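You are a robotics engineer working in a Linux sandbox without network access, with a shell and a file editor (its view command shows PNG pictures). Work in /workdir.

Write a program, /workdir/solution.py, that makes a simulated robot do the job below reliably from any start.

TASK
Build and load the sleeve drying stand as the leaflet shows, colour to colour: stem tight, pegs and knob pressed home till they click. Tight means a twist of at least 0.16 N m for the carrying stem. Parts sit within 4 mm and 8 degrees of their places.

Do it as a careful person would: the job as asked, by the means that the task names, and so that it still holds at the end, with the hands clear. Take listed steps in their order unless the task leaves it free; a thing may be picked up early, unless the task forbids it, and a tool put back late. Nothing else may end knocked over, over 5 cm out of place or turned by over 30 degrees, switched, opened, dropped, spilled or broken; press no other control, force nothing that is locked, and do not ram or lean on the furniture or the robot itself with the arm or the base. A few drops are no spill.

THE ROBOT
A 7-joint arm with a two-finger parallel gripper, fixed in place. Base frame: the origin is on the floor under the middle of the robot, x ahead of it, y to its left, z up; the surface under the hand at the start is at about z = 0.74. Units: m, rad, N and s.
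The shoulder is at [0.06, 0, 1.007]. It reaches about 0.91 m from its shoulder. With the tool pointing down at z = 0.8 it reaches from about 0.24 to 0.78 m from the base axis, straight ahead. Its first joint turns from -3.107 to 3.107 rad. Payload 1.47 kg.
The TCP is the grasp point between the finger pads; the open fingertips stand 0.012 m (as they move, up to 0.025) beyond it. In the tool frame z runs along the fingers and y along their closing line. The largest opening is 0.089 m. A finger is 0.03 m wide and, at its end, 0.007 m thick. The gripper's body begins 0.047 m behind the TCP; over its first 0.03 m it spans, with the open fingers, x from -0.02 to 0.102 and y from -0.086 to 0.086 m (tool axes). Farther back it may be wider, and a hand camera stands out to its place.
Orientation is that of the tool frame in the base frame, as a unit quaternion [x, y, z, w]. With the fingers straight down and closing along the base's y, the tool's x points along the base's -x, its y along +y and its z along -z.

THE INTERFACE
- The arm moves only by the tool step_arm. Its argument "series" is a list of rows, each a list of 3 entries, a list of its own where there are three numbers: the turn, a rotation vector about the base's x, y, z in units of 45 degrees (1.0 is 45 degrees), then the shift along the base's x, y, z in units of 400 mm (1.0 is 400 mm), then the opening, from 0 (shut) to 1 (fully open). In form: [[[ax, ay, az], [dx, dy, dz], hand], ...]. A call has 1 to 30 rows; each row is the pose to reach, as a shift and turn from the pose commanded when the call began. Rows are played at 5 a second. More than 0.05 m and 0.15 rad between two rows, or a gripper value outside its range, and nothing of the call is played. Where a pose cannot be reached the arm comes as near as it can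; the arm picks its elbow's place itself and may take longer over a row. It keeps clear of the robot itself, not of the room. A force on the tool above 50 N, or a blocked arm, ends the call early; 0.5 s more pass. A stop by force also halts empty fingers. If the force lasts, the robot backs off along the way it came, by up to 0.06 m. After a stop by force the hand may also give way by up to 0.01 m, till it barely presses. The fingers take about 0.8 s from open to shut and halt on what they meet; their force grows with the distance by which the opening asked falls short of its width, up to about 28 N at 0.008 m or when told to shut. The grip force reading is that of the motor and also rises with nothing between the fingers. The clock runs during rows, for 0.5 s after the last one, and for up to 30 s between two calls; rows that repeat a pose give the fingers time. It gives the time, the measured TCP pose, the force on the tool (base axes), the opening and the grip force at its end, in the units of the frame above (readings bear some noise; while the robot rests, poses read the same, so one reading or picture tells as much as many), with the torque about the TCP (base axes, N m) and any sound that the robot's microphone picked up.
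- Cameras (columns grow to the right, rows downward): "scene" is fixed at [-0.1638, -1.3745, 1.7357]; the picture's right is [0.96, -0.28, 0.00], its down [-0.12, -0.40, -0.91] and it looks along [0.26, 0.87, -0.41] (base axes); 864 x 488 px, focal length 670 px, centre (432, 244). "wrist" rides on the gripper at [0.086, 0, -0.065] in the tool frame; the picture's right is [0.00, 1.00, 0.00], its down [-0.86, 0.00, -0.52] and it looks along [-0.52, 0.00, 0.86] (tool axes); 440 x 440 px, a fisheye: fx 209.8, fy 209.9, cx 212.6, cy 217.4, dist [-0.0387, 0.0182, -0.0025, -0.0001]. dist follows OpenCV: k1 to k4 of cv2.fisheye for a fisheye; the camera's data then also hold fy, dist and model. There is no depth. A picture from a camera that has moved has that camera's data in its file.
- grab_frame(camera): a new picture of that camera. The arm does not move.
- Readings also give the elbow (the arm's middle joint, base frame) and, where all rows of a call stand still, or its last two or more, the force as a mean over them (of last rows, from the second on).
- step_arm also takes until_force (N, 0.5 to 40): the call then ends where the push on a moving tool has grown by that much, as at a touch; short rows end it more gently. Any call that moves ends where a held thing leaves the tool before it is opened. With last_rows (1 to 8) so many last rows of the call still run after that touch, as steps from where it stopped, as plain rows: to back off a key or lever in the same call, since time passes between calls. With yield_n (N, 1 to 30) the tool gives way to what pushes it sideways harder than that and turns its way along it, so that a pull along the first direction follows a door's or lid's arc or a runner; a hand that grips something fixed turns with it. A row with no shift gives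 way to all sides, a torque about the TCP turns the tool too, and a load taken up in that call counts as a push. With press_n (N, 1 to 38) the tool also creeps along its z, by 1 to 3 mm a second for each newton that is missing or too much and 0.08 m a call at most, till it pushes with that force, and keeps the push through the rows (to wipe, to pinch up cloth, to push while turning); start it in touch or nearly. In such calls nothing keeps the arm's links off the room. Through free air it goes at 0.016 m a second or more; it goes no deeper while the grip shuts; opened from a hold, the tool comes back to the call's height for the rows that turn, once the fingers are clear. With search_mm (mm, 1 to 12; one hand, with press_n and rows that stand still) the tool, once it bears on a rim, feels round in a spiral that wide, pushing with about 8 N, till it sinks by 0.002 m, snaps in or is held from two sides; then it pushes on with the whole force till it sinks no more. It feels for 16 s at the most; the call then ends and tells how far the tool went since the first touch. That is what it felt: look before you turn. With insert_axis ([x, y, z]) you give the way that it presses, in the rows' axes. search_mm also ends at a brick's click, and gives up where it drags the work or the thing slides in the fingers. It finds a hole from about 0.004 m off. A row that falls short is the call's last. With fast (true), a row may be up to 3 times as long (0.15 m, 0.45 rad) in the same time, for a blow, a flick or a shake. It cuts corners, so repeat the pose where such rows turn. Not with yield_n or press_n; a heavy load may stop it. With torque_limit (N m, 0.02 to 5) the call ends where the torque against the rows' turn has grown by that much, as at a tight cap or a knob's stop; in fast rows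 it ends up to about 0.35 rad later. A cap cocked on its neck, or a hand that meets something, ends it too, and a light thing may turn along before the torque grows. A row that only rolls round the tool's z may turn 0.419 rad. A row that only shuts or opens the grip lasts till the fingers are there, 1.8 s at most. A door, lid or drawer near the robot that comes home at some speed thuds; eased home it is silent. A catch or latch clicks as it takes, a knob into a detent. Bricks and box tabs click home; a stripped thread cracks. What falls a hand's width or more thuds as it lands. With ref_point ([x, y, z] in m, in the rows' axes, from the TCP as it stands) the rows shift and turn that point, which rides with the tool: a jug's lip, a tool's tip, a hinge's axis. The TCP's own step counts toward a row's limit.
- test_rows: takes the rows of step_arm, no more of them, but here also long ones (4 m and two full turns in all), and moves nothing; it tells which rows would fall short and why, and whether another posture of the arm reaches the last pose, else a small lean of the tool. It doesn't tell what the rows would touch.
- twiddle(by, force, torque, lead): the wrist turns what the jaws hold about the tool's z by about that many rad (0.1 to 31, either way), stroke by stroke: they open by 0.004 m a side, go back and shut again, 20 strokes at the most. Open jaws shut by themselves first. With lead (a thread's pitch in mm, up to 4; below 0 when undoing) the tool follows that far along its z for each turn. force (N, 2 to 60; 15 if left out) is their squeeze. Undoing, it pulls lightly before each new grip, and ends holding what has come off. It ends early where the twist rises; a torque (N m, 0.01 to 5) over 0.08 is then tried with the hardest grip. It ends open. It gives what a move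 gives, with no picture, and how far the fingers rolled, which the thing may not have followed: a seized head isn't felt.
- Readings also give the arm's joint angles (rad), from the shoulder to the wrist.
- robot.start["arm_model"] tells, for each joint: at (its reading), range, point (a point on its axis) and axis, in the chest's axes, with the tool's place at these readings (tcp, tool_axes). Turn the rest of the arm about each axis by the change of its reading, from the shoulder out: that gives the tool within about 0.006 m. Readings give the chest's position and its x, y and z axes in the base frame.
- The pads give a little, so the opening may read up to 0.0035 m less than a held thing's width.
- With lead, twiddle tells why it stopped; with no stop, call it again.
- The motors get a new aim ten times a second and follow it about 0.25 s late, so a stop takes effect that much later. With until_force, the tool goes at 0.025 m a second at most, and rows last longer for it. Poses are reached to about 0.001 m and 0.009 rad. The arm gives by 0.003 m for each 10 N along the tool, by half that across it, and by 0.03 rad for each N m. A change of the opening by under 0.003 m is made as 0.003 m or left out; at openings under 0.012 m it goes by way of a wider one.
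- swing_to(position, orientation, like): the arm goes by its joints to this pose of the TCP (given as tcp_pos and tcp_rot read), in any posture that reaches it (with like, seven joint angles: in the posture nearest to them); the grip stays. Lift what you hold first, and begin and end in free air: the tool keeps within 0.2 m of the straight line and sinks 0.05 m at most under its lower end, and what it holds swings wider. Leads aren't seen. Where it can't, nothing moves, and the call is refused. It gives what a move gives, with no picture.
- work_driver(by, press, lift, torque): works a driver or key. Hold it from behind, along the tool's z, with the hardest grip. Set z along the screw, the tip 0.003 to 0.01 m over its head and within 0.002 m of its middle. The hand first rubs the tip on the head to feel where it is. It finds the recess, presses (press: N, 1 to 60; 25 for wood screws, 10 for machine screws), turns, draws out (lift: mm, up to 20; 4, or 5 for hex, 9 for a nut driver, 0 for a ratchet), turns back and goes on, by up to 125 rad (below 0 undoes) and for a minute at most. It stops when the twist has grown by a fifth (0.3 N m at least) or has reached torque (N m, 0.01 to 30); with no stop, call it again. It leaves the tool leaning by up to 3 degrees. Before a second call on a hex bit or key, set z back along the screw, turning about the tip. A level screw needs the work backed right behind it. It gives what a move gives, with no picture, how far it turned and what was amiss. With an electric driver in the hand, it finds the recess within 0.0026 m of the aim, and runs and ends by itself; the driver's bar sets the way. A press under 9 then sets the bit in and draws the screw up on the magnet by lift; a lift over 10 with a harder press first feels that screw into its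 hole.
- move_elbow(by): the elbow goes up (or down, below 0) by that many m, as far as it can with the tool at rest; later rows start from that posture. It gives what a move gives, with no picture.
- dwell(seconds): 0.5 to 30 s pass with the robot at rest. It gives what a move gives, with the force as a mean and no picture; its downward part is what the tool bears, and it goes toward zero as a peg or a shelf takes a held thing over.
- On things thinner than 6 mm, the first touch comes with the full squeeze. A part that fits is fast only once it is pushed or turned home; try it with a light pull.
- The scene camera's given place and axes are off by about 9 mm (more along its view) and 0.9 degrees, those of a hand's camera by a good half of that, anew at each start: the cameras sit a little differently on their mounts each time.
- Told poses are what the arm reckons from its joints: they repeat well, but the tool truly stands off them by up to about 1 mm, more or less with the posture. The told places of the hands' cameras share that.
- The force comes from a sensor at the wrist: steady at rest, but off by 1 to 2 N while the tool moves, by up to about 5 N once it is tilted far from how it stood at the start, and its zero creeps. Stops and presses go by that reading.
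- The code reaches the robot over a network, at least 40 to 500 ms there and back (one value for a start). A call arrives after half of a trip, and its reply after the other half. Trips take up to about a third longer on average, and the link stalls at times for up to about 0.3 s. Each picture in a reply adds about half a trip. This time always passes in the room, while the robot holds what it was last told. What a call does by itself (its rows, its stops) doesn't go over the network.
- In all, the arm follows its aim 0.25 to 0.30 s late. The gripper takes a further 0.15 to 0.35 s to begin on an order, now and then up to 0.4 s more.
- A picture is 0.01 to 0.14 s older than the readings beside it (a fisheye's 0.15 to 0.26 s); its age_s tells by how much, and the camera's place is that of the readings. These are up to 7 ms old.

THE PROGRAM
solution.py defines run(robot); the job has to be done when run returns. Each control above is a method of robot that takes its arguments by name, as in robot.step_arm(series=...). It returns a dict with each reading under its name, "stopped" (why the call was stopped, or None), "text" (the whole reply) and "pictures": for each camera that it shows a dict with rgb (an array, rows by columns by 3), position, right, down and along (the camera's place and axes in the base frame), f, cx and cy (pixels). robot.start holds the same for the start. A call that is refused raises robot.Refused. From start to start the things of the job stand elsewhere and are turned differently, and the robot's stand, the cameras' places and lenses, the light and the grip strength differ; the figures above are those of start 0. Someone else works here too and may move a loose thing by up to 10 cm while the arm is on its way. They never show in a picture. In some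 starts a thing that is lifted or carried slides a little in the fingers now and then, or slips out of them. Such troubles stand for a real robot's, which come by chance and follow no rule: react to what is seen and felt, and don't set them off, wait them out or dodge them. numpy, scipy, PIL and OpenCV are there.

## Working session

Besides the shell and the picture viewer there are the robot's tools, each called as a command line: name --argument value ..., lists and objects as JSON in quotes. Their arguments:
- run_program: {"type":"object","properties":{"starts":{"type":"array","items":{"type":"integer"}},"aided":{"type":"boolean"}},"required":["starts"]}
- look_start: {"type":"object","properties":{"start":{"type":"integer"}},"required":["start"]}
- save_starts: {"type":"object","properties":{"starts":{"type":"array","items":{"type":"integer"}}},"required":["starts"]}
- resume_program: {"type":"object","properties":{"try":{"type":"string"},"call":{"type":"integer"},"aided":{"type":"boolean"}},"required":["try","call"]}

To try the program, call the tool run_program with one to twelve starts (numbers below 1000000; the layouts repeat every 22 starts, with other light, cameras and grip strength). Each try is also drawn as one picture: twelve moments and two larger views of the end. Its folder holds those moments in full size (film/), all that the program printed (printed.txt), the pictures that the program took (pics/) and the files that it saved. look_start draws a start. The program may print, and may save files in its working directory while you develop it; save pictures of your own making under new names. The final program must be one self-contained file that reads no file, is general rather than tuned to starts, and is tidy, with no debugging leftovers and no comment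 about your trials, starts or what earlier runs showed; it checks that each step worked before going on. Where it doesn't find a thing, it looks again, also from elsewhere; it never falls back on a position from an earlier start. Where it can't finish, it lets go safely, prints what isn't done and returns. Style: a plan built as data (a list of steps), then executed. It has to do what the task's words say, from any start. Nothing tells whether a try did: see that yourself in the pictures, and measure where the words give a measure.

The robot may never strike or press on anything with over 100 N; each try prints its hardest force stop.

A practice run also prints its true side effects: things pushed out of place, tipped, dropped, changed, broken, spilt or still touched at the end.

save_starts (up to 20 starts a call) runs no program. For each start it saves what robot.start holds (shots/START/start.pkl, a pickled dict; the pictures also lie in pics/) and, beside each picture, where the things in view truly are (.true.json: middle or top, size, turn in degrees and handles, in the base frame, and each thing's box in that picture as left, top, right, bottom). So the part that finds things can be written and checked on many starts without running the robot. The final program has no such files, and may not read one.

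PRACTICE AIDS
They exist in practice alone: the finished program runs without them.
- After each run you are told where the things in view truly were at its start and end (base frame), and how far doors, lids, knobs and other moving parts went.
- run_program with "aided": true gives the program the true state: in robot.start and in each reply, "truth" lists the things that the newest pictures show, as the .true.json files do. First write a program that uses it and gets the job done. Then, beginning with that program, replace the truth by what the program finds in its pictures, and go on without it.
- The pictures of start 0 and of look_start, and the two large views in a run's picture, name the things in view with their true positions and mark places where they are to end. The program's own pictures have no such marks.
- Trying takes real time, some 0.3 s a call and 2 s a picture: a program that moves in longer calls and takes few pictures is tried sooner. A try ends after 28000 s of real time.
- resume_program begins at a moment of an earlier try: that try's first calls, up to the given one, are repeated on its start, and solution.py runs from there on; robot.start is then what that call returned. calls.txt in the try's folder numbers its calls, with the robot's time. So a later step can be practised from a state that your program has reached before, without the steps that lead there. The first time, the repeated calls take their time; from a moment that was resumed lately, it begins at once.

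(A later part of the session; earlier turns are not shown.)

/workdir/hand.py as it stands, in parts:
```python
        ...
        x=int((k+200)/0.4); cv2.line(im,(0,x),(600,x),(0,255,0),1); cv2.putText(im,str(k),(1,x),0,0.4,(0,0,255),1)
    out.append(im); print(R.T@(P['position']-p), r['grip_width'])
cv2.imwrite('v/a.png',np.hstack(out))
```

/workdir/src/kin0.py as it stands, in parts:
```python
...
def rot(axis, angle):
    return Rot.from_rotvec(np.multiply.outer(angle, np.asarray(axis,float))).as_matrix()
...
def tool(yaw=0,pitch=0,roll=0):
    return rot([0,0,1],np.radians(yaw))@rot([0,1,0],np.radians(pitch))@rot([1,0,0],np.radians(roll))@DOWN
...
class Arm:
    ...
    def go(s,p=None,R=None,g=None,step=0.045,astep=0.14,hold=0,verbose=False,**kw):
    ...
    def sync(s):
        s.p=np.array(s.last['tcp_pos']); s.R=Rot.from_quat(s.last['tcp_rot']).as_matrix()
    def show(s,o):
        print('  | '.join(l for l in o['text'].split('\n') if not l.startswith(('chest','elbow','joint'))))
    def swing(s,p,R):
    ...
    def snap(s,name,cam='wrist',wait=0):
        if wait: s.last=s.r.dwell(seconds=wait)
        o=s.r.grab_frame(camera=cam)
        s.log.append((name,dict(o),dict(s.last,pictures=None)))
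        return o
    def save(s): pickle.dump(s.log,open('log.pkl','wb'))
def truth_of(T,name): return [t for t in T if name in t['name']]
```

View /workdir/v/a.png

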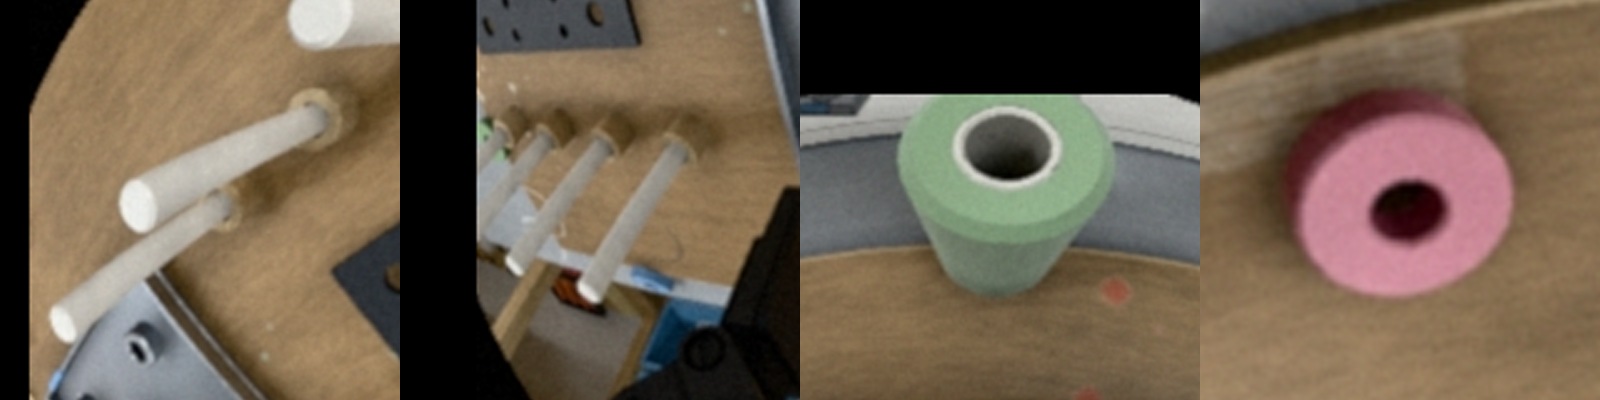

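```bash
cd /workdir; cat > src/mech0.py <<'E'
def ext(w): return 0.012+np.sqrt(0.055**2-(w/2-0.009)**2)-0.042039
H=0.749
class Mech(Arm):
    def op(s,w): return min(1,w/0.0889)
    def pick(s,xy,tipz,w,yaw,clear=0.014,top=0.99):
        R=tool(yaw); s.go([s.p[0],s.p[1],top]); s.swing([xy[0],xy[1],top],R)
        z=tipz+ext(w)
        s.go([xy[0],xy[1],z+0.04],g=s.op(w+clear)); s.go([xy[0],xy[1],z],step=0.015,hold=1)
        s.go(g=0,hold=4); s.show(s.last)
        s.go([xy[0],xy[1],z+0.04],step=0.01); s.go([xy[0],xy[1],top],hold=2); s.show(s.last); s.snap('held')
        return z
    def insert(s,xy,ztouch,zend,yaw,force,top=0.99,search=4):
        s.swing([xy[0],xy[1],top],tool(yaw))
        s.go([xy[0],xy[1],ztouch+0.006],hold=2); s.snap('over'); s.show(s.last)
        print('touch at',ztouch,'end',zend)
        s.go([xy[0],xy[1],zend-0.002],step=0.004,until_force=4,verbose=True)
        if force:
            s.go(hold=5,press_n=force,search_mm=search,verbose=True)
E
cat src/kin0.py src/mech0.py > solution.py; cat >> solution.py <<'E'
def run(robot):
    a=Mech(robot)
    T=robot.start['truth']
    st=truth_of(T,'stem')[0]['centre']; o=np.array([st[0]-0.085,st[1]+0.34])
    c=lambda n,i=0: truth_of(T,n)[i]['centre']
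    try:
        print('PLATE'); z=a.pick(c('plate'),H+0.006,0.028,-90,top=0.96)
        a.insert(o,z+0.054,z+0.021,-90,0,top=0.96); a.go(hold=3,verbose=True)
        a.go(g=a.op(0.045),hold=3); a.go(a.p+[0,0,0.08]); print(truth_of(a.snap('after',wait=0.5)['truth'],'plate'))
        print('STEM'); z=a.pick(c('stem'),H+0.076,0.027,90)
        zt=z+0.051
        a.insert(o,zt,zt-0.013,90,6)
        for k in range(4):
            r=robot.twiddle(by=12,force=20,torque=0.22,lead=1.25); a.last=r; a.show(r); a.sync(); a.g=r['grip_width']/0.0889
            t=a.snap('after')['truth']; print(truth_of(t,'plate'),truth_of(t,'stem'))
            if 'twist' in r['text'] or 'torque' in r['text'].replace('ft_torque',''): break
    finally:
        a.save()
E
```

```text
(no output)
```

run_program --starts '[13]' --aided true

```text
start 13: the program ran to its end; ended at 171 s after 36 calls; force stops 0; side effects: none; picture: runs/007_start13/film.png
truly, at the start (base frame, m): drain plate middle [0.555, 0.34, 0.759], turned -90.0 degrees; pink drip collar middle [0.329, 0.063, 0.754], turned -2.0 degrees; pink washed sleeve middle [0.339, -0.17, 0.799], turned 121.0 degrees; blue drip collar middle [0.293, 0.353, 0.751], turned 90.0 degrees; blue washed sleeve middle [0.523, -0.136, 0.8], turned 92.0 degrees; yellow drip collar middle [0.609, 0.214, 0.754], turned 87.0 degrees; yellow washed sleeve middle [0.434, -0.258, 0.799], turned -109.0 degrees; green drip collar middle [0.426, 0.467, 0.754], turned 64.0 degrees; green washed sleeve middle [0.638, 0.068, 0.799], turned -75.0 degrees; carrying stem middle [0.585, -0.27, 0.807], turned -90.0 degrees; red knob middle [0.366, -0.033, 0.764], turned 12.0 degrees; drying peg middle [0.445, 0.415, 0.806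], turned -90.0 degrees; drying peg middle [0.445, 0.357, 0.806], turned -90.0 degrees; drying peg middle [0.445, 0.299, 0.806], turned -90.0 degrees; drying peg middle [0.445, 0.241, 0.806], turned -90.0 degrees; green touch-up pot middle [0.697, 0.34, 0.775], turned -90.0 degrees
truly, at the end (base frame, m): drain plate middle [0.5, 0.071, 0.781], turned -90.0 degrees; pink drip collar middle [0.329, 0.063, 0.754], turned -2.0 degrees; pink washed sleeve middle [0.339, -0.17, 0.799], turned 121.0 degrees; blue drip collar middle [0.292, 0.353, 0.751], turned 90.0 degrees; blue washed sleeve middle [0.523, -0.136, 0.8], turned 92.0 degrees; yellow drip collar middle [0.609, 0.214, 0.754], turned 87.0 degrees; yellow washed sleeve middle [0.434, -0.258, 0.799], turned -109.0 degrees; green drip collar middle [0.426, 0.467, 0.754], turned 64.0 degrees; green washed sleeve middle [0.638, 0.068, 0.799], turned -75.0 degrees; carrying stem middle [0.5, 0.07, 0.846], turned -82.0 degrees; red knob middle [0.366, -0.033, 0.764], turned 12.0 degrees; drying peg middle [0.445, 0.415, 0.806], turned -90.0 degrees; drying peg middle [0.445, 0.357, 0.806], turned -90.0 degrees; drying peg middle [0.445, 0.299, 0.806], turned -90.0 degrees; drying peg middle [0.445, 0.241, 0.806], turned -90.0 degrees; drying stand foot middle [0.5, 0.07, 0.776], turned -90.0 degrees
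| tcp_pos: [0.4999, 0.0702, 0.8938]  | tcp_rot: [0.708, -0.707, 0.0, -0.001]  | contact_force: [0.4, -0.2, -0.1]  | ft_torque: [0.03, 0.07, 0.01]  | grip_width: 0.027  | grasp_force: 27.3  | stopped in row 6: the force on the tool changed by as much as was asked; the commanded pose now lies on the row's line, as far along as the tool got
time: 53.5  | tcp_pos: [0.4996, 0.0701, 0.8938]  | tcp_rot: [-0.705, 0.709, -0.001, 0.002]  | contact_force: [4.6, 1.2, -2.6]  | mean force: [-0.77, -0.07, 4.59]  | ft_torque: [0.02, 0.17, 0.02]  | grip_width: 0.027  | grasp_force: 28.0  | the tool went since the first touch: [-0.0004, -0.0001, 0.0]  | stopped in row 6: it sank and bears again, or is held from two sides; the commanded pose is now the measured one
time: 104.8  | tcp_pos: [0.4996, 0.0698, 0.8912]  | tcp_rot: [0.874, -0.486, 0.002, -0.001]  | contact_force: [0.2, -0.2, 0.0]  | mean force: [0.35, 0.08, -0.09]  | ft_torque: [0.03, 0.04, 0.01]  | grip_width: 0.0407  | grasp_force: 0.1  | fingers rolled: 12.008  | strokes: 5
[{'name': 'drain plate', 'centre': [0.5, 0.071, 0.781], 'size': [0.168, 0.112, 0.02], 'yaw': -90.0, 'tilt': 0, 'foot_top_z': [0.771, 0.791]}] [{'name': 'carrying stem', 'centre': [0.5, 0.07, 0.849], 'size': [0.027, 0.027, 0.11], 'yaw': -59.0, 'tilt': 0, 'foot_top_z': [0.794, 0.904]}]
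time: 155.8  | tcp_pos: [0.499, 0.0704, 0.8891]  | tcp_rot: [0.974, -0.228, 0.01, 0.0]  | contact_force: [0.1, 0.0, -0.4]  | mean force: [0.06, 0.21, -0.28]  | ft_torque: [0.02, 0.02, 0.01]  | grip_width: 0.0399  | grasp_force: 0.0  | fingers rolled: 12.008  | strokes: 5
[{'name': 'drain plate', 'centre': [0.5, 0.071, 0.781], 'size': [0.168, 0.112, 0.02], 'yaw': -90.0, 'tilt': 0, 'foot_top_z': [0.771, 0.791]}] [{'name': 'carrying stem', 'centre': [0.5, 0.07, 0.846], 'size': [0.027, 0.027, 0.11], 'yaw': -27.0, 'tilt': 0, 'foot_top_z': [0.791, 0.901]}]
time: 170.7  | tcp_pos: [0.5003, 0.0698, 0.8895]  | tcp_rot: [0.983, -0.183, 0.009, 0.006]  | contact_force: [0.2, 0.2, -0.1]  | mean force: [0.12, 0.38, -0.13]  | ft_torque: [-0.04, 0.04, 0.0]  | grip_width: 0.0407  | grasp_force: 0.0  | fingers rolled: 0.698  | strokes: 2  | stopped: the twist at the wrist rose to the torque asked for
[{'name': 'drain plate', 'centre': [0.5, 0.071, 0.781], 'size': [0.168, 0.112, 0.02], 'yaw': -90.0, 'tilt': 0, 'foot_top_z': [0.771, 0.791]}] [{'name': 'carrying stem', 'centre': [0.5, 0.07, 0.846], 'size': [0.027, 0.027, 0.11], 'yaw': -82.0, 'tilt': 0, 'foot_top_z': [0.791, 0.901]}]
```

```bash
cd /workdir; cat runs/007_start13/printed.txt | cut -c1-420 | head -16; tail -12 runs/007_start13/calls.txt
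```

```text
PLATE
swing 2.5s e 0.0000 dq [-0.01  0.01  0.01 -0.01 -0.01  0.01  0.  ] dp [ 0.6 -0.7 -0.2] None
time: 9.2  | tcp_pos: [0.5548, 0.3402, 0.7794]  | tcp_rot: [0.707, 0.707, -0.001, 0.0]  | contact_force: [-0.2, 0.1, 0.1]  | mean force: [-0.18, 0.03, 0.05]  | ft_torque: [-0.05, -0.09, 0.0]  | grip_width: 0.0281  | grasp_force: 27.6
time: 12.9  | tcp_pos: [0.555, 0.3395, 0.9601]  | tcp_rot: [0.707, 0.707, -0.001, 0.0]  | contact_force: [-0.2, -0.1, -1.2]  | mean force: [-0.45, -0.12, -0.68]  | ft_torque: [0.02, -0.03, 0.0]  | grip_width: 0.0281  | grasp_force: 27.8
swing 2.7s e 0.0000 dq [ 0.09  0.   -0.09 -0.   -0.01  0.    0.01] dp [ 0.   0.3 -0.3] None
time: 17.3  | tcp_pos: [0.5001, 0.071, 0.8396]  | tcp_rot: [0.707, 0.707, -0.001, 0.0]  | contact_force: [0.1, 0.2, -0.9]  | mean force: [0.48, 0.2, -1.54]  | ft_torque: [-0.03, 0.01, 0.01]  | grip_width: 0.0281  | grasp_force: 27.7
touch at 0.8337332557505167 end 0.8007332557505167
time: 20.7  | tcp_pos: [0.5006, 0.0709, 0.8015]  | tcp_rot: [0.707, 0.707, -0.001, 0.0]  | contact_force: [0.1, 0.0, 0.1]  | ft_torque: [0.02, -0.02, 0.01]  | grip_width: 0.0281  | grasp_force: 27.3  | stopped in row 11: the force on the tool changed by as much as was asked; the commanded pose now lies on the row's line, as far along as the tool got
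time: 22.2  | tcp_pos: [0.5006, 0.0709, 0.8015]  | tcp_rot: [0.707, 0.707, -0.001, 0.0]  | contact_force: [-0.5, -0.3, 0.9]  | mean force: [-0.01, -0.16, 0.12]  | ft_torque: [-0.01, 0.09, 0.01]  | grip_width: 0.0281  | grasp_force: 27.5
[{'name': 'drain plate', 'centre': [0.501, 0.071, 0.781], 'size': [0.168, 0.112, 0.02], 'yaw': -90.0, 'tilt': 0, 'foot_top_z': [0.771, 0.791]}]
STEM
swing 3.7s e 0.0000 dq [ 0.05 -0.   -0.06  0.    0.03 -0.   -0.02] dp [-0.2 -0.1  0. ] None
time: 37.8  | tcp_pos: [0.5853, -0.2696, 0.8495]  | tcp_rot: [0.708, -0.707, 0.0, -0.001]  | contact_force: [0.2, 0.0, 0.2]  | mean force: [0.16, 0.03, 0.14]  | ft_torque: [0.0, 0.01, 0.01]  | grip_width: 0.027  | grasp_force: 28.1
time: 41.2  | tcp_pos: [0.5848, -0.2699, 0.9904]  | tcp_rot: [0.708, -0.707, 0.0, -0.001]  | contact_force: [0.1, 0.2, -0.8]  | mean force: [-0.13, 0.12, -0.51]  | ft_torque: [-0.03, 0.02, 0.01]  | grip_width: 0.027  | grasp_force: 27.7
swing 2.7s e 0.0000 dq [-0.03 -0.    0.03 -0.    0.    0.   -0.01] dp [ 0.6 -1.3  0.7] None
time: 46.2  | tcp_pos: [0.4999, 0.0703, 0.906]  | tcp_rot: [0.708, -0.707, 0.0, 0.0]  | contact_force: [0.2, -0.3, -1.4]  | mean force: [0.2, 0.03, -1.18]  | ft_torque: [0.06, 0.06, 0.01]  | grip_width: 0.027  | grasp_force: 28.1
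25 41.4 s grab_frame
26 43.9 s swing_to
27 46.2 s step_arm
28 46.4 s grab_frame
29 48.2 s step_arm
30 53.5 s step_arm
31 104.8 s twiddle
32 104.9 s grab_frame
33 155.8 s twiddle
34 156.0 s grab_frame
35 170.7 s twiddle
36 170.8 s grab_frame
```

```bash
cd /workdir; cat src/kin0.py src/mech0.py > solution.py; cat >> solution.py <<'E'
def run(robot):
    print(list(robot.start))
    r=robot.dwell(seconds=0.5); st=dict(robot.start); st.update(r)
    class RB:
        start=st; Refused=robot.Refused
        def __getattr__(s,n): return getattr(robot,n)
    a=Mech(RB()); a.g=0.45
    T=a.snap('x')['truth']
    o=np.array([0.5,0.07])
    c=lambda n,i=0: truth_of(T,n)[i]['centre']
    def rep(n): print([(t['centre'],t['tilt'],t['foot_top_z']) for t in truth_of(a.snap('after',wait=0.5)['truth'],n)])
    try:
        print('KNOB'); z=a.pick(c('knob'),H+0.012,0.036,-90)
        zt=z+0.901-H
        a.insert(o,zt,zt-0.012,-90,25)
        a.go(g=a.op(0.05),hold=3); a.go(a.p+[0,0,0.05]); rep('knob')
        for i,(sx,sy) in enumerate(((1,1),(-1,1))):
            print('PEG'); z=a.pick(c('peg',3-i),0.864-0.035,0.012,180,top=1.03,clear=0.012)
            zt=z+0.775-H
            a.insert(o+[0.036*sx,0.058*sy],zt,zt-0.022,-90,25,top=1.03)
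            a.go(g=a.op(0.03),hold=3); a.go(a.p+[0,0,0.06]); rep('peg')
        print('COLLAR'); z=a.pick(c('pink drip'),H+0.0015,0.038,-90,top=1.0)
        zt=z+0.872-H
        a.insert(o+[-0.036,0.058],zt,zt-0.05,-60,0)
        a.go(g=a.op(0.05),hold=3,verbose=True); a.go(a.p+[0,0,0.1]); rep('pink drip')
        print('SLEEVE'); z=a.pick(c('pink wash'),0.849-0.04,0.04,-90,top=1.03)
        zt=z+0.872-H
        a.insert(o+[-0.036,0.058],zt,z+0.785-H,-60,0,top=1.03)
        a.go(g=a.op(0.055),hold=3,verbose=True); a.go(a.p+[0,0,0.1]); rep('pink')
    finally:
        a.save()
E
```

```text
(no output)
```

resume_program --try "runs/007_start13" --call 36 --aided true

```text
start 13: the program ran to its end; ended at 344 s after 85 calls; force stops 0; side effects: none; picture: runs/008_start13/film.png
truly, at the start (base frame, m): drain plate middle [0.555, 0.34, 0.759], turned -90.0 degrees; pink drip collar middle [0.329, 0.063, 0.754], turned -2.0 degrees; pink washed sleeve middle [0.339, -0.17, 0.799], turned 121.0 degrees; blue drip collar middle [0.293, 0.353, 0.751], turned 90.0 degrees; blue washed sleeve middle [0.523, -0.136, 0.8], turned 92.0 degrees; yellow drip collar middle [0.609, 0.214, 0.754], turned 87.0 degrees; yellow washed sleeve middle [0.434, -0.258, 0.799], turned -109.0 degrees; green drip collar middle [0.426, 0.467, 0.754], turned 64.0 degrees; green washed sleeve middle [0.638, 0.068, 0.799], turned -75.0 degrees; carrying stem middle [0.585, -0.27, 0.807], turned -90.0 degrees; red knob middle [0.366, -0.033, 0.764], turned 12.0 degrees; drying peg middle [0.445, 0.415, 0.806], turned -90.0 degrees; drying peg middle [0.445, 0.357, 0.806], turned -90.0 degrees; drying peg middle [0.445, 0.299, 0.806], turned -90.0 degrees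; drying peg middle [0.445, 0.241, 0.806], turned -90.0 degrees; green touch-up pot middle [0.697, 0.34, 0.775], turned -90.0 degrees
truly, at the end (base frame, m): drain plate middle [0.501, 0.07, 0.781], turned -90.0 degrees; pink drip collar middle [0.465, 0.128, 0.781], turned 27.0 degrees; pink washed sleeve middle [0.465, 0.127, 0.836], turned 150.0 degrees; blue drip collar middle [0.292, 0.353, 0.751], turned 90.0 degrees; blue washed sleeve middle [0.523, -0.135, 0.8], turned 93.0 degrees; yellow drip collar middle [0.609, 0.214, 0.754], turned 87.0 degrees; yellow washed sleeve middle [0.434, -0.258, 0.799], turned -109.0 degrees; green drip collar middle [0.426, 0.467, 0.754], turned 64.0 degrees; green washed sleeve middle [0.638, 0.068, 0.799], turned -75.0 degrees; carrying stem middle [0.5, 0.07, 0.846], turned -82.0 degrees; red knob middle [0.5, 0.07, 0.908], turned 13.0 degrees; drying peg middle [0.445, 0.415, 0.806], turned -90.0 degrees; drying peg middle [0.445, 0.357, 0.806], turned -90.0 degrees; drying peg middle [0.536, 0.128, 0.816], turned 19.0 degrees; drying stand foot middle [0.5, 0.07, 0.776], turned -90.0 degrees; drying stand work board middle [0.47, 0.07, 0.754], turned -90.0 degrees
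: 0.038  | grasp_force: 27.5
swing 2.6s e 0.0000 dq [ 0.01 -0.   -0.01  0.   -0.    0.    0.  ] dp [-0.6 -0.2 -0.3] None
time: 306.4  | tcp_pos: [0.4642, 0.1283, 0.9034]  | tcp_rot: [0.5, 0.866, -0.001, -0.001]  | contact_force: [0.1, 0.2, -0.2]  | mean force: [0.34, 0.33, -0.41]  | ft_torque: [-0.02, 0.02, 0.01]  | grip_width: 0.038  | grasp_force: 28.3
touch at 0.8975442691319598 end 0.8475442691319598
time: 310.3  | tcp_pos: [0.4645, 0.1281, 0.8457]  | tcp_rot: [0.5, 0.866, -0.001, -0.001]  | contact_force: [0.0, -0.1, -0.3]  | ft_torque: [0.03, 0.01, 0.01]  | grip_width: 0.038  | grasp_force: 28.0
time: 312.2  | tcp_pos: [0.4644, 0.128, 0.8456]  | tcp_rot: [0.5, 0.866, -0.001, -0.001]  | contact_force: [0.0, 0.2, -0.1]  | mean force: [0.16, 0.21, -0.16]  | ft_torque: [-0.02, 0.01, 0.01]  | grip_width: 0.0502  | grasp_force: 0.0
[([0.464, 0.128, 0.781], 0, [0.776, 0.786])]
SLEEVE
swing 2.1s e 0.0000 dq [-0.03 -0.    0.02  0.    0.02 -0.   -0.02] dp [-0.1 -0.5 -0.4] None
time: 323.6  | tcp_pos: [0.3391, -0.1693, 0.833]  | tcp_rot: [0.706, 0.708, 0.002, 0.001]  | contact_force: [-0.1, 0.3, 0.2]  | mean force: [-0.08, 0.26, 0.03]  | ft_torque: [-0.04, -0.01, 0.0]  | grip_width: 0.0388  | grasp_force: 28.2
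time: 327.2  | tcp_pos: [0.3393, -0.1698, 1.0305]  | tcp_rot: [0.706, 0.708, 0.001, -0.002]  | contact_force: [0.2, 0.6, -0.7]  | mean force: [-0.21, 0.69, 0.11]  | ft_torque: [-0.07, 0.04, 0.0]  | grip_width: 0.0388  | grasp_force: 27.8
swing 2.9s e 0.0000 dq [ 0. -0. -0.  0. -0. -0.  0.] dp [-0.5 -0.8  0. ] None
time: 332.4  | tcp_pos: [0.4638, 0.1279, 0.9619]  | tcp_rot: [0.502, 0.865, 0.0, 0.001]  | contact_force: [0.2, 0.3, -0.4]  | mean force: [0.18, 0.62, -0.41]  | ft_torque: [-0.04, 0.04, 0.01]  | grip_width: 0.0388  | grasp_force: 27.7
touch at 0.9558497743412299 end 0.8688497743412299
time: 338.6  | tcp_pos: [0.4647, 0.1282, 0.8698]  | tcp_rot: [0.502, 0.865, 0.0, 0.001]  | contact_force: [0.0, 0.3, 0.5]  | ft_torque: [-0.06, 0.03, 0.01]  | grip_width: 0.0388  | grasp_force: 27.4  | stopped in row 24: the force on the tool changed by as much as was asked; the commanded pose now lies on the row's line, as far along as the tool got
time: 340.7  | tcp_pos: [0.4648, 0.1282, 0.8698]  | tcp_rot: [0.502, 0.865, 0.0, 0.001]  | contact_force: [0.2, 0.7, 0.0]  | mean force: [0.2, 0.58, -0.07]  | ft_torque: [-0.11, 0.03, 0.01]  | grip_width: 0.0547  | grasp_force: 0.0
[([0.465, 0.128, 0.781], 0, [0.776, 0.786]), ([0.465, 0.127, 0.836], 0, [0.786, 0.886])]
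```

```bash
cd /workdir; grep -v '^swing' runs/008_start13/printed.txt | sed -e 's/tcp_rot[^|]*|//; s/ft_torque[^|]*|//; s/; the commanded pose.*//; s/  */ /g' | cut -c1-360 | head -25
```

```text
['stopped', 'text', 'time', 'tcp_pos', 'tcp_rot', 'contact_force', 'ft_torque', 'grip_width', 'grasp_force', 'joint angles', 'elbow', 'chest position', 'chest axes', 'taken', 'truth', 'pictures', 'arm_model']
KNOB
time: 182.4 | tcp_pos: [0.3661, -0.0327, 0.7855] | contact_force: [0.3, 0.2, 0.2] | mean force: [0.11, 0.27, 0.02] | grip_width: 0.0353 | grasp_force: 28.0
time: 186.0 | tcp_pos: [0.3662, -0.0334, 0.99] | contact_force: [-0.2, 0.1, -0.6] | mean force: [-0.38, 0.07, 0.19] | grip_width: 0.035 | grasp_force: 27.7
time: 189.3 | tcp_pos: [0.4999, 0.0702, 0.943] | contact_force: [0.1, 0.1, -0.3] | mean force: [0.21, 0.22, -0.54] | grip_width: 0.035 | grasp_force: 27.9
touch at 0.9372196398650022 end 0.9252196398650022
time: 191.5 | tcp_pos: [0.5001, 0.0703, 0.9287] | contact_force: [-0.4, 0.0, 0.6] | grip_width: 0.035 | grasp_force: 28.0 | stopped in row 6: the force on the tool changed by as much as was asked
time: 198.1 | tcp_pos: [0.4988, 0.0702, 0.9291] | contact_force: [0.1, -0.2, 0.9] | mean force: [-1.12, 0.08, 7.88] | grip_width: 0.035 | grasp_force: 27.8 | the tool went since the first touch: [-0.0014, -0.0002, 0.0005] | stopped in row 6: it sank and bears again, or is held from two sides
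[([0.5, 0.07, 0.908], 0, [0.892, 0.923])]
PEG
time: 212.1 | tcp_pos: [0.445, 0.2408, 0.8537] | contact_force: [0.3, 0.3, -0.1] | mean force: [0.21, 0.17, -0.19] | grip_width: 0.0122 | grasp_force: 27.8
time: 215.8 | tcp_pos: [0.4452, 0.2408, 1.0303] | contact_force: [-0.1, 0.2, -0.5] | mean force: [-0.24, 0.0, 0.0] | grip_width: 0.0122 | grasp_force: 28.1
time: 220.9 | tcp_pos: [0.5359, 0.1283, 0.8859] | contact_force: [0.1, 0.4, -0.1] | mean force: [0.21, 0.35, -0.99] | grip_width: 0.0122 | grasp_force: 27.5
touch at 0.8798791208709839 end 0.8578791208709838
time: 223.5 | tcp_pos: [0.5364, 0.1281, 0.8631] | contact_force: [0.2, 0.3, -0.1] | grip_width: 0.0122 | grasp_force: 28.4 | stopped in row 8: the force on the tool changed by as much as was asked
time: 240.8 | tcp_pos: [0.5364, 0.127, 0.8621] | contact_force: [-0.9, 1.6, 5.7] | mean force: [-1.87, 0.28, 7.6] | grip_width: 0.0118 | grasp_force: 28.0 | the tool went since the first touch: [-0.0002, -0.0012, -0.001]
[([0.445, 0.415, 0.806], 0, [0.749, 0.864]), ([0.445, 0.357, 0.806], 0, [0.749, 0.864]), ([0.445, 0.299, 0.806], 0, [0.749, 0.864]), ([0.536, 0.128, 0.816], 0, [0.758, 0.873])]
PEG
time: 255.4 | tcp_pos: [0.4454, 0.2985, 0.8537] | contact_force: [0.0, 0.3, 0.2] | mean force: [-0.01, 0.45, 0.15] | grip_width: 0.0122 | grasp_force: 28.3
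time: 259.0 | tcp_pos: [0.4451, 0.2989, 1.0304] | contact_force: [0.0, 0.1, -0.2] | mean force: [-0.14, 0.07, 0.19] | grip_width: 0.0122 | grasp_force: 28.2
time: 264.2 | tcp_pos: [0.464, 0.1281, 0.8859] | contact_force: [0.2, 0.2, -0.1] | mean force: [0.59, 0.3, -0.63] | grip_width: 0.0122 | grasp_force: 27.5
touch at 0.8798791208709839 end 0.8578791208709838
time: 266.8 | tcp_pos: [0.4649, 0.1285, 0.8631] | contact_force: [0.3, 0.3, 0.3] | grip_width: 0.0122 | grasp_force: 28.3 | stopped in row 8: the force on the tool changed by as much as was asked
time: 284.1 | tcp_pos: [0.464, 0.1279, 0.862] | contact_force: [-0.5, 0.8, 8.7] | mean force: [-1.4, 0.22, 7.68] | grip_width: 0.0118 | grasp_force: 27.8 | the tool went since the first touch: [-0.0012, -0.0007, -0.001]
[([0.445, 0.415, 0.806], 0, [0.749, 0.864]), ([0.445, 0.357, 0.806], 0, [0.749, 0.864]), ([0.464, 0.128, 0.816], 0, [0.758, 0.873]), ([0.536, 0.128, 0.816], 0, [0.758, 0.873])]
```

```bash
cd /workdir; sed -n '36,52p' runs/008_start13/calls.txt | tr '\n' ';'; cat src/kin0.py src/mech0.py > solution.py; cat >> solution.py <<'E'
def run(robot):
    a=Mech(robot); a.g=0
    o=np.array([0.5,0.07])
    def rep(n): print([(t['centre'],t['tilt'],t['foot_top_z']) for t in truth_of(a.snap('after',wait=0.5)['truth'],n)])
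    try:
        a.sync()
        for f in (10,15,20,25,30,36):
            a.go(hold=6,press_n=f,verbose=True); print([k for k in a.last])
        rep('knob')
        a.go(g=a.op(0.05),hold=3); a.go(a.p+[0,0,0.05]); rep('knob')
        print('PEG'); z=a.pick([0.445,0.241],0.864-0.035,0.012,180,top=1.03,clear=0.012)
        zt=z+0.775-H
        a.insert(o+[0.036,0.058],zt,zt-0.022,-90,0,top=1.03)
        a.go(a.p-[0,0,0.018],step=0.002,until_force=36,verbose=True); rep('peg')
        a.go(g=a.op(0.03),hold=3); a.go(a.p+[0,0,0.06]); rep('peg')
        print('PEG'); z=a.pick([0.445,0.299],0.864-0.035,0.012,180,top=1.03,clear=0.012)
        a.insert(o+[-0.036,0.058],zt,zt-0.022,-90,0,top=1.03)
        a.go(g=a.op(0.03),hold=3); a.go(a.p+[0,0,0.05]); a.go(g=0,hold=4); rep('peg')
        a.go(a.p-[0,0,0.03],step=0.002,until_force=4,verbose=True)
        a.go(a.p-[0,0,0.018],step=0.002,until_force=36,verbose=True); rep('peg')
        a.go(a.p+[0,0,0.06]); rep('peg')
    finally:
        a.save()
E
```

```text
36 170.8 s grab_frame;37 172.1 s dwell;38 172.3 s grab_frame;39 173.7 s step_arm;40 177.0 s swing_to;41 178.6 s step_arm;42 180.1 s step_arm;43 182.4 s step_arm;44 184.1 s step_arm;45 186.0 s step_arm;46 186.2 s grab_frame;47 187.8 s swing_to;48 189.3 s step_arm;49 189.4 s grab_frame;50 191.5 s step_arm;51 198.1 s step_arm;52 200.2 s step_arm;
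```

resume_program --try "runs/008_start13" --call 50 --aided true

```text
start 13: the program ran to its end; ended at 279 s after 55 calls; force stops 0; side effects: none; picture: runs/009_start13/film.png
truly, at the start (base frame, m): drain plate middle [0.555, 0.34, 0.759], turned -90.0 degrees; pink drip collar middle [0.329, 0.063, 0.754], turned -2.0 degrees; pink washed sleeve middle [0.339, -0.17, 0.799], turned 121.0 degrees; blue drip collar middle [0.293, 0.353, 0.751], turned 90.0 degrees; blue washed sleeve middle [0.523, -0.136, 0.8], turned 92.0 degrees; yellow drip collar middle [0.609, 0.214, 0.754], turned 87.0 degrees; yellow washed sleeve middle [0.434, -0.258, 0.799], turned -109.0 degrees; green drip collar middle [0.426, 0.467, 0.754], turned 64.0 degrees; green washed sleeve middle [0.638, 0.068, 0.799], turned -75.0 degrees; carrying stem middle [0.585, -0.27, 0.807], turned -90.0 degrees; red knob middle [0.366, -0.033, 0.764], turned 12.0 degrees; drying peg middle [0.445, 0.415, 0.806], turned -90.0 degrees; drying peg middle [0.445, 0.357, 0.806], turned -90.0 degrees; drying peg middle [0.445, 0.299, 0.806], turned -90.0 degrees; drying peg middle [0.445, 0.241, 0.806], turned -90.0 degrees; green touch-up pot middle [0.697, 0.34, 0.775], turned -90.0 degrees
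truly, at the end (base frame, m): drain plate middle [0.501, 0.071, 0.781], turned -90.0 degrees; pink drip collar middle [0.329, 0.063, 0.754], turned -2.0 degrees; pink washed sleeve middle [0.339, -0.17, 0.799], turned 121.0 degrees; blue drip collar middle [0.293, 0.353, 0.751], turned 90.0 degrees; blue washed sleeve middle [0.523, -0.135, 0.8], turned 93.0 degrees; yellow drip collar middle [0.609, 0.214, 0.754], turned 87.0 degrees; yellow washed sleeve middle [0.434, -0.258, 0.799], turned -109.0 degrees; green drip collar middle [0.426, 0.467, 0.754], turned 64.0 degrees; green washed sleeve middle [0.638, 0.068, 0.799], turned -75.0 degrees; carrying stem middle [0.501, 0.07, 0.846], turned -82.0 degrees; red knob middle [0.501, 0.07, 0.907], turned 14.0 degrees; drying peg middle [0.445, 0.415, 0.806], turned -90.0 degrees; drying peg middle [0.445, 0.357, 0.806], turned -90.0 degrees; drying peg middle [0.465, 0.128, 0.815], turned 0.0 degrees; drying peg middle [0.537, 0.128, 0.815], turned 0.0 degrees; drying stand foot middle [0.501, 0.07, 0.776], turned -90.0 degrees
45, 0.357, 0.806], 0, [0.749, 0.864]), ([0.445, 0.299, 0.806], 0, [0.749, 0.864]), ([0.536, 0.128, 0.815], 0, [0.757, 0.872])]
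PEG
swing 3.1s e 0.0000 dq [-0.2   0.01  0.2  -0.01 -0.01  0.01  0.  ] dp [0.1 0.4 0.1] None
time: 251.2  | tcp_pos: [0.4456, 0.299, 0.8543]  | tcp_rot: [1.0, 0.001, -0.002, 0.0]  | contact_force: [0.1, 0.1, 0.2]  | mean force: [0.05, 0.2, 0.07]  | ft_torque: [0.0, 0.02, 0.0]  | grip_width: 0.0122  | grasp_force: 28.3
time: 254.8  | tcp_pos: [0.4453, 0.2991, 1.0305]  | tcp_rot: [1.0, 0.001, -0.002, 0.0]  | contact_force: [0.0, 0.4, -0.1]  | mean force: [-0.3, 0.13, 0.33]  | ft_torque: [-0.05, 0.0, 0.0]  | grip_width: 0.0122  | grasp_force: 27.7
swing 3.3s e 0.0000 dq [ 0.02  0.   -0.02 -0.   -0.    0.    0.  ] dp [-0.3 -0.5  0.3] None
time: 260.1  | tcp_pos: [0.4639, 0.128, 0.8857]  | tcp_rot: [0.708, 0.707, 0.0, 0.0]  | contact_force: [0.1, 0.4, -0.3]  | mean force: [0.33, 0.21, -0.61]  | ft_torque: [-0.04, 0.03, 0.0]  | grip_width: 0.0122  | grasp_force: 28.3
touch at 0.8798791208709839 end 0.8578791208709838
time: 262.6  | tcp_pos: [0.4648, 0.1283, 0.8638]  | tcp_rot: [0.708, 0.707, -0.001, -0.001]  | contact_force: [0.3, 0.1, 0.7]  | ft_torque: [-0.01, 0.07, 0.01]  | grip_width: 0.0122  | grasp_force: 28.0  | stopped in row 8: the force on the tool changed by as much as was asked; the commanded pose now lies on the row's line, as far along as the tool got
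[([0.445, 0.415, 0.806], 0, [0.749, 0.864]), ([0.445, 0.357, 0.806], 0, [0.749, 0.864]), ([0.465, 0.128, 0.816], 0, [0.758, 0.873]), ([0.536, 0.128, 0.815], 0, [0.757, 0.872])]
time: 272.2  | tcp_pos: [0.4644, 0.1282, 0.8975]  | tcp_rot: [0.708, 0.707, 0.0, 0.0]  | contact_force: [0.2, 0.1, 0.6]  | ft_torque: [0.0, 0.04, 0.01]  | grip_width: 0.0  | grasp_force: 21.8  | stopped in row 11: the force on the tool changed by as much as was asked; the commanded pose now lies on the row's line, as far along as the tool got
time: 274.9  | tcp_pos: [0.4668, 0.1288, 0.8961]  | tcp_rot: [0.708, 0.707, 0.004, 0.002]  | contact_force: [-8.8, -2.2, 29.9]  | ft_torque: [-0.12, 0.33, -0.01]  | grip_width: 0.0  | grasp_force: 22.7  | heard: snap
[([0.445, 0.415, 0.806], 0, [0.749, 0.864]), ([0.445, 0.357, 0.806], 0, [0.749, 0.864]), ([0.465, 0.128, 0.815], 1, [0.757, 0.872]), ([0.537, 0.128, 0.815], 0, [0.757, 0.872])]
[([0.445, 0.415, 0.806], 0, [0.749, 0.864]), ([0.445, 0.357, 0.806], 0, [0.749, 0.864]), ([0.465, 0.128, 0.815], 0, [0.757, 0.872]), ([0.537, 0.128, 0.815], 0, [0.757, 0.872])]
```

```bash
cd /workdir; cat > pr.sh <<'E'
grep -v '^swing' $1/printed.txt | sed -e 's/tcp_rot[^|]*|//; s/ft_torque[^|]*|//; s/; the commanded pose.*//; s/  */ /g' | cut -c1-360
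E
sh pr.sh runs/009_start13 | head -12
```

```text
time: 193.7 | tcp_pos: [0.5006, 0.0703, 0.9286] | contact_force: [-4.5, -0.7, 9.1] | mean force: [-4.28, -0.65, 9.06] | grip_width: 0.035 | grasp_force: 28.1
['stopped', 'text', 'time', 'tcp_pos', 'tcp_rot', 'contact_force', 'mean force', 'ft_torque', 'grip_width', 'grasp_force', 'joint angles', 'elbow', "joints allow a turn about the tool's z of", 'chest position', 'chest axes', 'truth', 'pictures']
time: 195.8 | tcp_pos: [0.5007, 0.0702, 0.9285] | contact_force: [-6.9, -1.1, 14.5] | mean force: [-6.86, -1.06, 14.31] | grip_width: 0.035 | grasp_force: 28.4
['stopped', 'text', 'time', 'tcp_pos', 'tcp_rot', 'contact_force', 'mean force', 'ft_torque', 'grip_width', 'grasp_force', 'joint angles', 'elbow', "joints allow a turn about the tool's z of", 'chest position', 'chest axes', 'truth', 'pictures']
time: 197.9 | tcp_pos: [0.5008, 0.0702, 0.9284] | contact_force: [-9.7, -1.3, 19.9] | mean force: [-9.2, -1.39, 19.27] | grip_width: 0.035 | grasp_force: 27.7
['stopped', 'text', 'time', 'tcp_pos', 'tcp_rot', 'contact_force', 'mean force', 'ft_torque', 'grip_width', 'grasp_force', 'joint angles', 'elbow', "joints allow a turn about the tool's z of", 'chest position', 'chest axes', 'truth', 'pictures']
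time: 200.0 | tcp_pos: [0.501, 0.0703, 0.9286] | contact_force: [-11.9, -1.9, 25.0] | mean force: [-11.81, -1.78, 24.49] | grip_width: 0.035 | grasp_force: 27.6
['stopped', 'text', 'time', 'tcp_pos', 'tcp_rot', 'contact_force', 'mean force', 'ft_torque', 'grip_width', 'grasp_force', 'joint angles', 'elbow', "joints allow a turn about the tool's z of", 'chest position', 'chest axes', 'truth', 'pictures']
time: 202.1 | tcp_pos: [0.501, 0.0703, 0.9285] | contact_force: [-12.2, -1.4, 29.3] | mean force: [-12.44, -1.75, 28.49] | grip_width: 0.035 | grasp_force: 28.0
['stopped', 'text', 'time', 'tcp_pos', 'tcp_rot', 'contact_force', 'mean force', 'ft_torque', 'grip_width', 'grasp_force', 'joint angles', 'elbow', "joints allow a turn about the tool's z of", 'chest position', 'chest axes', 'truth', 'pictures']
time: 204.2 | tcp_pos: [0.5005, 0.0705, 0.9195] | contact_force: [-14.6, -1.6, 30.4] | mean force: [-13.91, -1.47, 31.46] | grip_width: 0.0346 | grasp_force: 27.7 | heard: snap
['stopped', 'text', 'time', 'tcp_pos', 'tcp_rot', 'contact_force', 'mean force', 'ft_torque', 'grip_width', 'grasp_force', 'joint angles', 'elbow', "joints allow a turn about the tool's z of", 'chest position', 'chest axes', 'heard', 'truth', 'pictures']
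```

```bash
cd /workdir; sh pr.sh runs/009_start13 | sed -n '13,22p' | cut -c1-250; ls -la --time-style=full-iso runs/009_start13 | head; ls -la --time-style=full-iso runs/00[5-8]*/calls.txt runs/00[5-8]*/solution.py
```

```text
[([0.501, 0.07, 0.907], 0, [0.891, 0.922])]
[([0.5, 0.07, 0.907], 0, [0.891, 0.922])]
PEG
time: 220.6 | tcp_pos: [0.4447, 0.2412, 0.8541] | contact_force: [0.0, 0.1, -0.2] | mean force: [0.07, 0.11, -0.26] | grip_width: 0.0122 | grasp_force: 28.1
time: 224.2 | tcp_pos: [0.4452, 0.2411, 1.0303] | contact_force: [0.0, 0.2, -0.3] | mean force: [-0.14, 0.13, 0.01] | grip_width: 0.0122 | grasp_force: 27.7
time: 229.4 | tcp_pos: [0.536, 0.1283, 0.8863] | contact_force: [0.2, 0.2, -0.4] | mean force: [0.42, 0.1, -0.73] | grip_width: 0.0122 | grasp_force: 27.8
touch at 0.8798791208709839 end 0.8578791208709838
time: 231.9 | tcp_pos: [0.5363, 0.1278, 0.8634] | contact_force: [-0.1, -0.2, 0.5] | grip_width: 0.0122 | grasp_force: 27.8 | stopped in row 8: the force on the tool changed by as much as was asked
time: 234.6 | tcp_pos: [0.538, 0.1279, 0.8615] | contact_force: [-9.2, -2.9, 27.7] | grip_width: 0.0122 | grasp_force: 28.0 | heard: snap
[([0.445, 0.415, 0.806], 0, [0.749, 0.864]), ([0.445, 0.357, 0.806], 0, [0.749, 0.864]), ([0.445, 0.299, 0.806], 0, [0.749, 0.864]), ([0.537, 0.128, 0.815], 1, [0.757, 0.872])]
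total 7868
drwxr-xr-x  4 agent agent    4096 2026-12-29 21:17:15.376344228 +0000 .
drwxr-xr-x 10 agent agent    4096 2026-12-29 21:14:02.644336099 +0000 ..
-rw-r--r--  1 agent agent    2076 1970-01-01 00:00:00.000000000 +0000 calls.txt
drwxr-xr-x  2 agent agent    4096 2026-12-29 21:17:15.344344227 +0000 film
-rw-r--r--  1 agent agent 1558405 1970-01-01 00:00:00.000000000 +0000 film.png
-rw-r--r--  1 agent agent 6458189 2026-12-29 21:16:57.292343465 +0000 log.pkl
drwxr-xr-x  2 agent agent    4096 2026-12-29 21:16:57.253714108 +0000 pics
-rw-r--r--  1 agent agent    7258 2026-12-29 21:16:57.272343464 +0000 printed.txt
-rw-r--r--  1 agent agent    6235 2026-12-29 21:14:02.652614694 +0000 solution.py
-rw-r--r-- 1 agent agent 1102 1970-01-01 00:00:00.000000000 +0000 runs/005_start0/calls.txt
-rw-r--r-- 1 agent agent 5081 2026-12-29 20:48:43.136228892 +0000 runs/005_start0/solution.py
-rw-r--r-- 1 agent agent 1216 1970-01-01 00:00:00.000000000 +0000 runs/005_start13/calls.txt
-rw-r--r-- 1 agent agent 5081 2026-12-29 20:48:43.784204235 +0000 runs/005_start13/solution.py
-rw-r--r-- 1 agent agent 1970 1970-01-01 00:00:00.000000000 +0000 runs/006_start13/calls.txt
-rw-r--r-- 1 agent agent 5606 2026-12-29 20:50:50.863169569 +0000 runs/006_start13/solution.py
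-rw-r--r-- 1 agent agent  686 1970-01-01 00:00:00.000000000 +0000 runs/007_start13/calls.txt
-rw-r--r-- 1 agent agent 5979 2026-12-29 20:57:08.691842663 +0000 runs/007_start13/solution.py
-rw-r--r-- 1 agent agent 2422 1970-01-01 00:00:00.000000000 +0000 runs/008_start13/calls.txt
-rw-r--r-- 1 agent agent 6533 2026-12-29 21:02:54.210776627 +0000 runs/008_start13/solution.py
```

```bash
cd /workdir; cat src/kin0.py src/mech0.py > solution.py; cat >> solution.py <<'E'
def run(robot):
    r=robot.dwell(seconds=0.5); st=dict(robot.start); st.update(r)
    class RB:
        start=st; Refused=robot.Refused
        def __getattr__(s,n): return getattr(robot,n)
    a=Mech(RB()); a.g=0.45
    def rep(): print([(t['name'][-5:],t['centre'],t['yaw']) for t in a.snap('after')['truth'] if t['name'][-4:] in ('stem','late','foot')])
    def sh():
        l=a.last; print('p',l['tcp_pos'],'yaw %.2f'%np.degrees(Rot.from_quat(l['tcp_rot']).as_euler('xyz')[2]),'F',l['contact_force'],l.get('mean force'),'T',l['ft_torque'],l.get('heard'),(l['stopped'] or '')[:60])
    a.show=lambda o:None
    p=a.p.copy()
    a.go([0.5,0.07,0.96]); a.swing([0.5,0.07,0.96],tool(180)); a.go(g=0,hold=4)
    a.go([0.5,0.07,0.91],step=0.004,until_force=3); sh(); p0=a.p.copy()
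    for name,d,kw in (('straight',[0,0,-1],{}),('slant.3',[-0.3,-0.05,-1],{}),('slant.5',[-0.5,-0.08,-1],{}),('yield',[0,0,-1],dict(yield_n=2))):
        print(name)
        for k in range(3):
            a.go(a.p+np.array(d)*0.004,step=0.002,hold=2,**kw); sh()
        a.go(p0+[0,0,0.003]); rep(); a.go(p0)
    a.go([0.5,0.07,0.96],g=0.45); a.go([0.5,0.07,0.8895],step=0.01); a.go(g=0,hold=4); sh()
    for lim in (0.1,0.16,0.2,0.25,0.3,0.4,0.5,0.7):
        R=a.R
        a.go(R=rot([0,0,1],-0.3)@a.R,astep=0.015,torque_limit=lim); print(lim); sh(); rep()
        a.go(g=0.45,hold=3); a.go(R=R); a.go(g=0,hold=4)
    a.save()
E
```

```text
(no output)
```

resume_program --try "runs/007_start13" --call 36 --aided true

```text
start 13: the program ran to its end; ended at 289 s after 72 calls; force stops 0; side effects: stand stem is still touched; picture: runs/010_start13/film.png
truly, at the start (base frame, m): drain plate middle [0.555, 0.34, 0.759], turned -90.0 degrees; pink drip collar middle [0.329, 0.063, 0.754], turned -2.0 degrees; pink washed sleeve middle [0.339, -0.17, 0.799], turned 121.0 degrees; blue drip collar middle [0.293, 0.353, 0.751], turned 90.0 degrees; blue washed sleeve middle [0.523, -0.136, 0.8], turned 92.0 degrees; yellow drip collar middle [0.609, 0.214, 0.754], turned 87.0 degrees; yellow washed sleeve middle [0.434, -0.258, 0.799], turned -109.0 degrees; green drip collar middle [0.426, 0.467, 0.754], turned 64.0 degrees; green washed sleeve middle [0.638, 0.068, 0.799], turned -75.0 degrees; carrying stem middle [0.585, -0.27, 0.807], turned -90.0 degrees; red knob middle [0.366, -0.033, 0.764], turned 12.0 degrees; drying peg middle [0.445, 0.415, 0.806], turned -90.0 degrees; drying peg middle [0.445, 0.357, 0.806], turned -90.0 degrees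; drying peg middle [0.445, 0.299, 0.806], turned -90.0 degrees; drying peg middle [0.445, 0.241, 0.806], turned -90.0 degrees; green touch-up pot middle [0.697, 0.34, 0.775], turned -90.0 degrees
truly, at the end (base frame, m): drain plate middle [0.501, 0.071, 0.781], turned -90.0 degrees; pink drip collar middle [0.329, 0.063, 0.754], turned -2.0 degrees; pink washed sleeve middle [0.339, -0.17, 0.799], turned 121.0 degrees; blue drip collar middle [0.292, 0.353, 0.751], turned 90.0 degrees; blue washed sleeve middle [0.523, -0.134, 0.8], turned 93.0 degrees; yellow drip collar middle [0.609, 0.214, 0.754], turned 87.0 degrees; yellow washed sleeve middle [0.434, -0.258, 0.799], turned -109.0 degrees; green drip collar middle [0.426, 0.467, 0.754], turned 64.0 degrees; green washed sleeve middle [0.638, 0.068, 0.799], turned -75.0 degrees; carrying stem middle [0.5, 0.07, 0.846], turned -90.0 degrees; red knob middle [0.366, -0.033, 0.764], turned 12.0 degrees; drying peg middle [0.445, 0.415, 0.806], turned -90.0 degrees; drying peg middle [0.445, 0.357, 0.806], turned -90.0 degrees; drying peg middle [0.445, 0.299, 0.806], turned -90.0 degrees; drying peg middle [0.445, 0.241, 0.806], turned -90.0 degrees; drying stand foot middle [0.5, 0.07, 0.776], turned -90.0 degrees
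36, 3.84] T [-0.01, -0.01, 0.01] None 
p [0.4984, 0.0697, 0.9253] yaw 0.11 F [2.0, 0.3, 2.6] [1.45, -0.05, 4.29] T [0.02, 0.03, 0.01] None 
p [0.4976, 0.0696, 0.9254] yaw 0.11 F [1.5, 0.5, 2.4] [0.59, 0.39, 4.39] T [-0.02, -0.04, 0.0] None 
[('plate', [0.501, 0.071, 0.781], -90.0), (' stem', [0.5, 0.07, 0.846], -82.0), (' foot', [0.5, 0.07, 0.776], -90.0)]
p [0.4967, 0.0697, 0.9] yaw 0.11 F [0.1, 2.2, -0.1] [0.11, 1.18, -0.08] T [-0.04, 0.03, 0.0] None 
0.1
p [0.4968, 0.0697, 0.9] yaw -0.34 F [-0.1, 1.1, -0.2] None T [0.01, 0.0, -0.07] None stopped in row 2: the torque grew by the amount asked; the c
[('plate', [0.501, 0.071, 0.781], -90.0), (' stem', [0.5, 0.07, 0.846], -82.0), (' foot', [0.5, 0.07, 0.776], -90.0)]
0.16
p [0.4967, 0.0698, 0.9] yaw -0.11 F [0.2, 0.6, -0.1] None T [-0.01, 0.03, -0.21] None stopped in row 3: the torque grew by the amount asked; the c
[('plate', [0.501, 0.071, 0.781], -90.0), (' stem', [0.5, 0.07, 0.846], -81.0), (' foot', [0.5, 0.07, 0.776], -90.0)]
0.2
p [0.4967, 0.0698, 0.9] yaw 0.34 F [-0.1, 0.5, 0.0] None T [-0.01, -0.01, -0.2] None stopped in row 3: the torque grew by the amount asked; the c
[('plate', [0.501, 0.071, 0.781], -90.0), (' stem', [0.5, 0.07, 0.846], -81.0), (' foot', [0.5, 0.07, 0.776], -90.0)]
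0.25
p [0.4971, 0.0701, 0.9004] yaw -4.70 F [-0.1, 0.5, -0.2] None T [-0.03, 0.0, 0.03] None stopped in row 7: the torque grew by the amount asked; the c
[('plate', [0.501, 0.071, 0.781], -90.0), (' stem', [0.5, 0.07, 0.846], -81.0), (' foot', [0.5, 0.07, 0.776], -90.0)]
0.3
p [0.4972, 0.0703, 0.9005] yaw -8.26 F [0.0, 0.5, 0.1] None T [-0.01, 0.02, -0.1] None stopped in row 13: the torque grew by the amount asked; the 
[('plate', [0.501, 0.071, 0.781], -90.0), (' stem', [0.5, 0.07, 0.846], -84.0), (' foot', [0.5, 0.07, 0.776], -90.0)]
0.4
p [0.4973, 0.0706, 0.9004] yaw -15.87 F [0.1, 0.3, 0.2] None T [0.0, 0.03, 0.07] None stopped in row 21: the torque grew by the amount asked; the 
[('plate', [0.501, 0.071, 0.781], -90.0), (' stem', [0.5, 0.07, 0.846], -90.0), (' foot', [0.5, 0.07, 0.776], -90.0)]
0.5
p [0.4973, 0.0706, 0.9003] yaw -16.33 F [-0.1, -0.4, 0.1] None T [0.04, -0.01, 0.43] None 
[('plate', [0.501, 0.071, 0.781], -90.0), (' stem', [0.5, 0.07, 0.846], -90.0), (' foot', [0.5, 0.07, 0.776], -90.0)]
0.7
p [0.4974, 0.0708, 0.9003] yaw -16.33 F [0.2, 0.0, -0.2] None T [-0.02, 0.03, 0.41] None 
[('plate', [0.501, 0.071, 0.781], -90.0), (' stem', [0.5, 0.07, 0.846], -90.0), (' foot', [0.5, 0.07, 0.776], -90.0)]
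```

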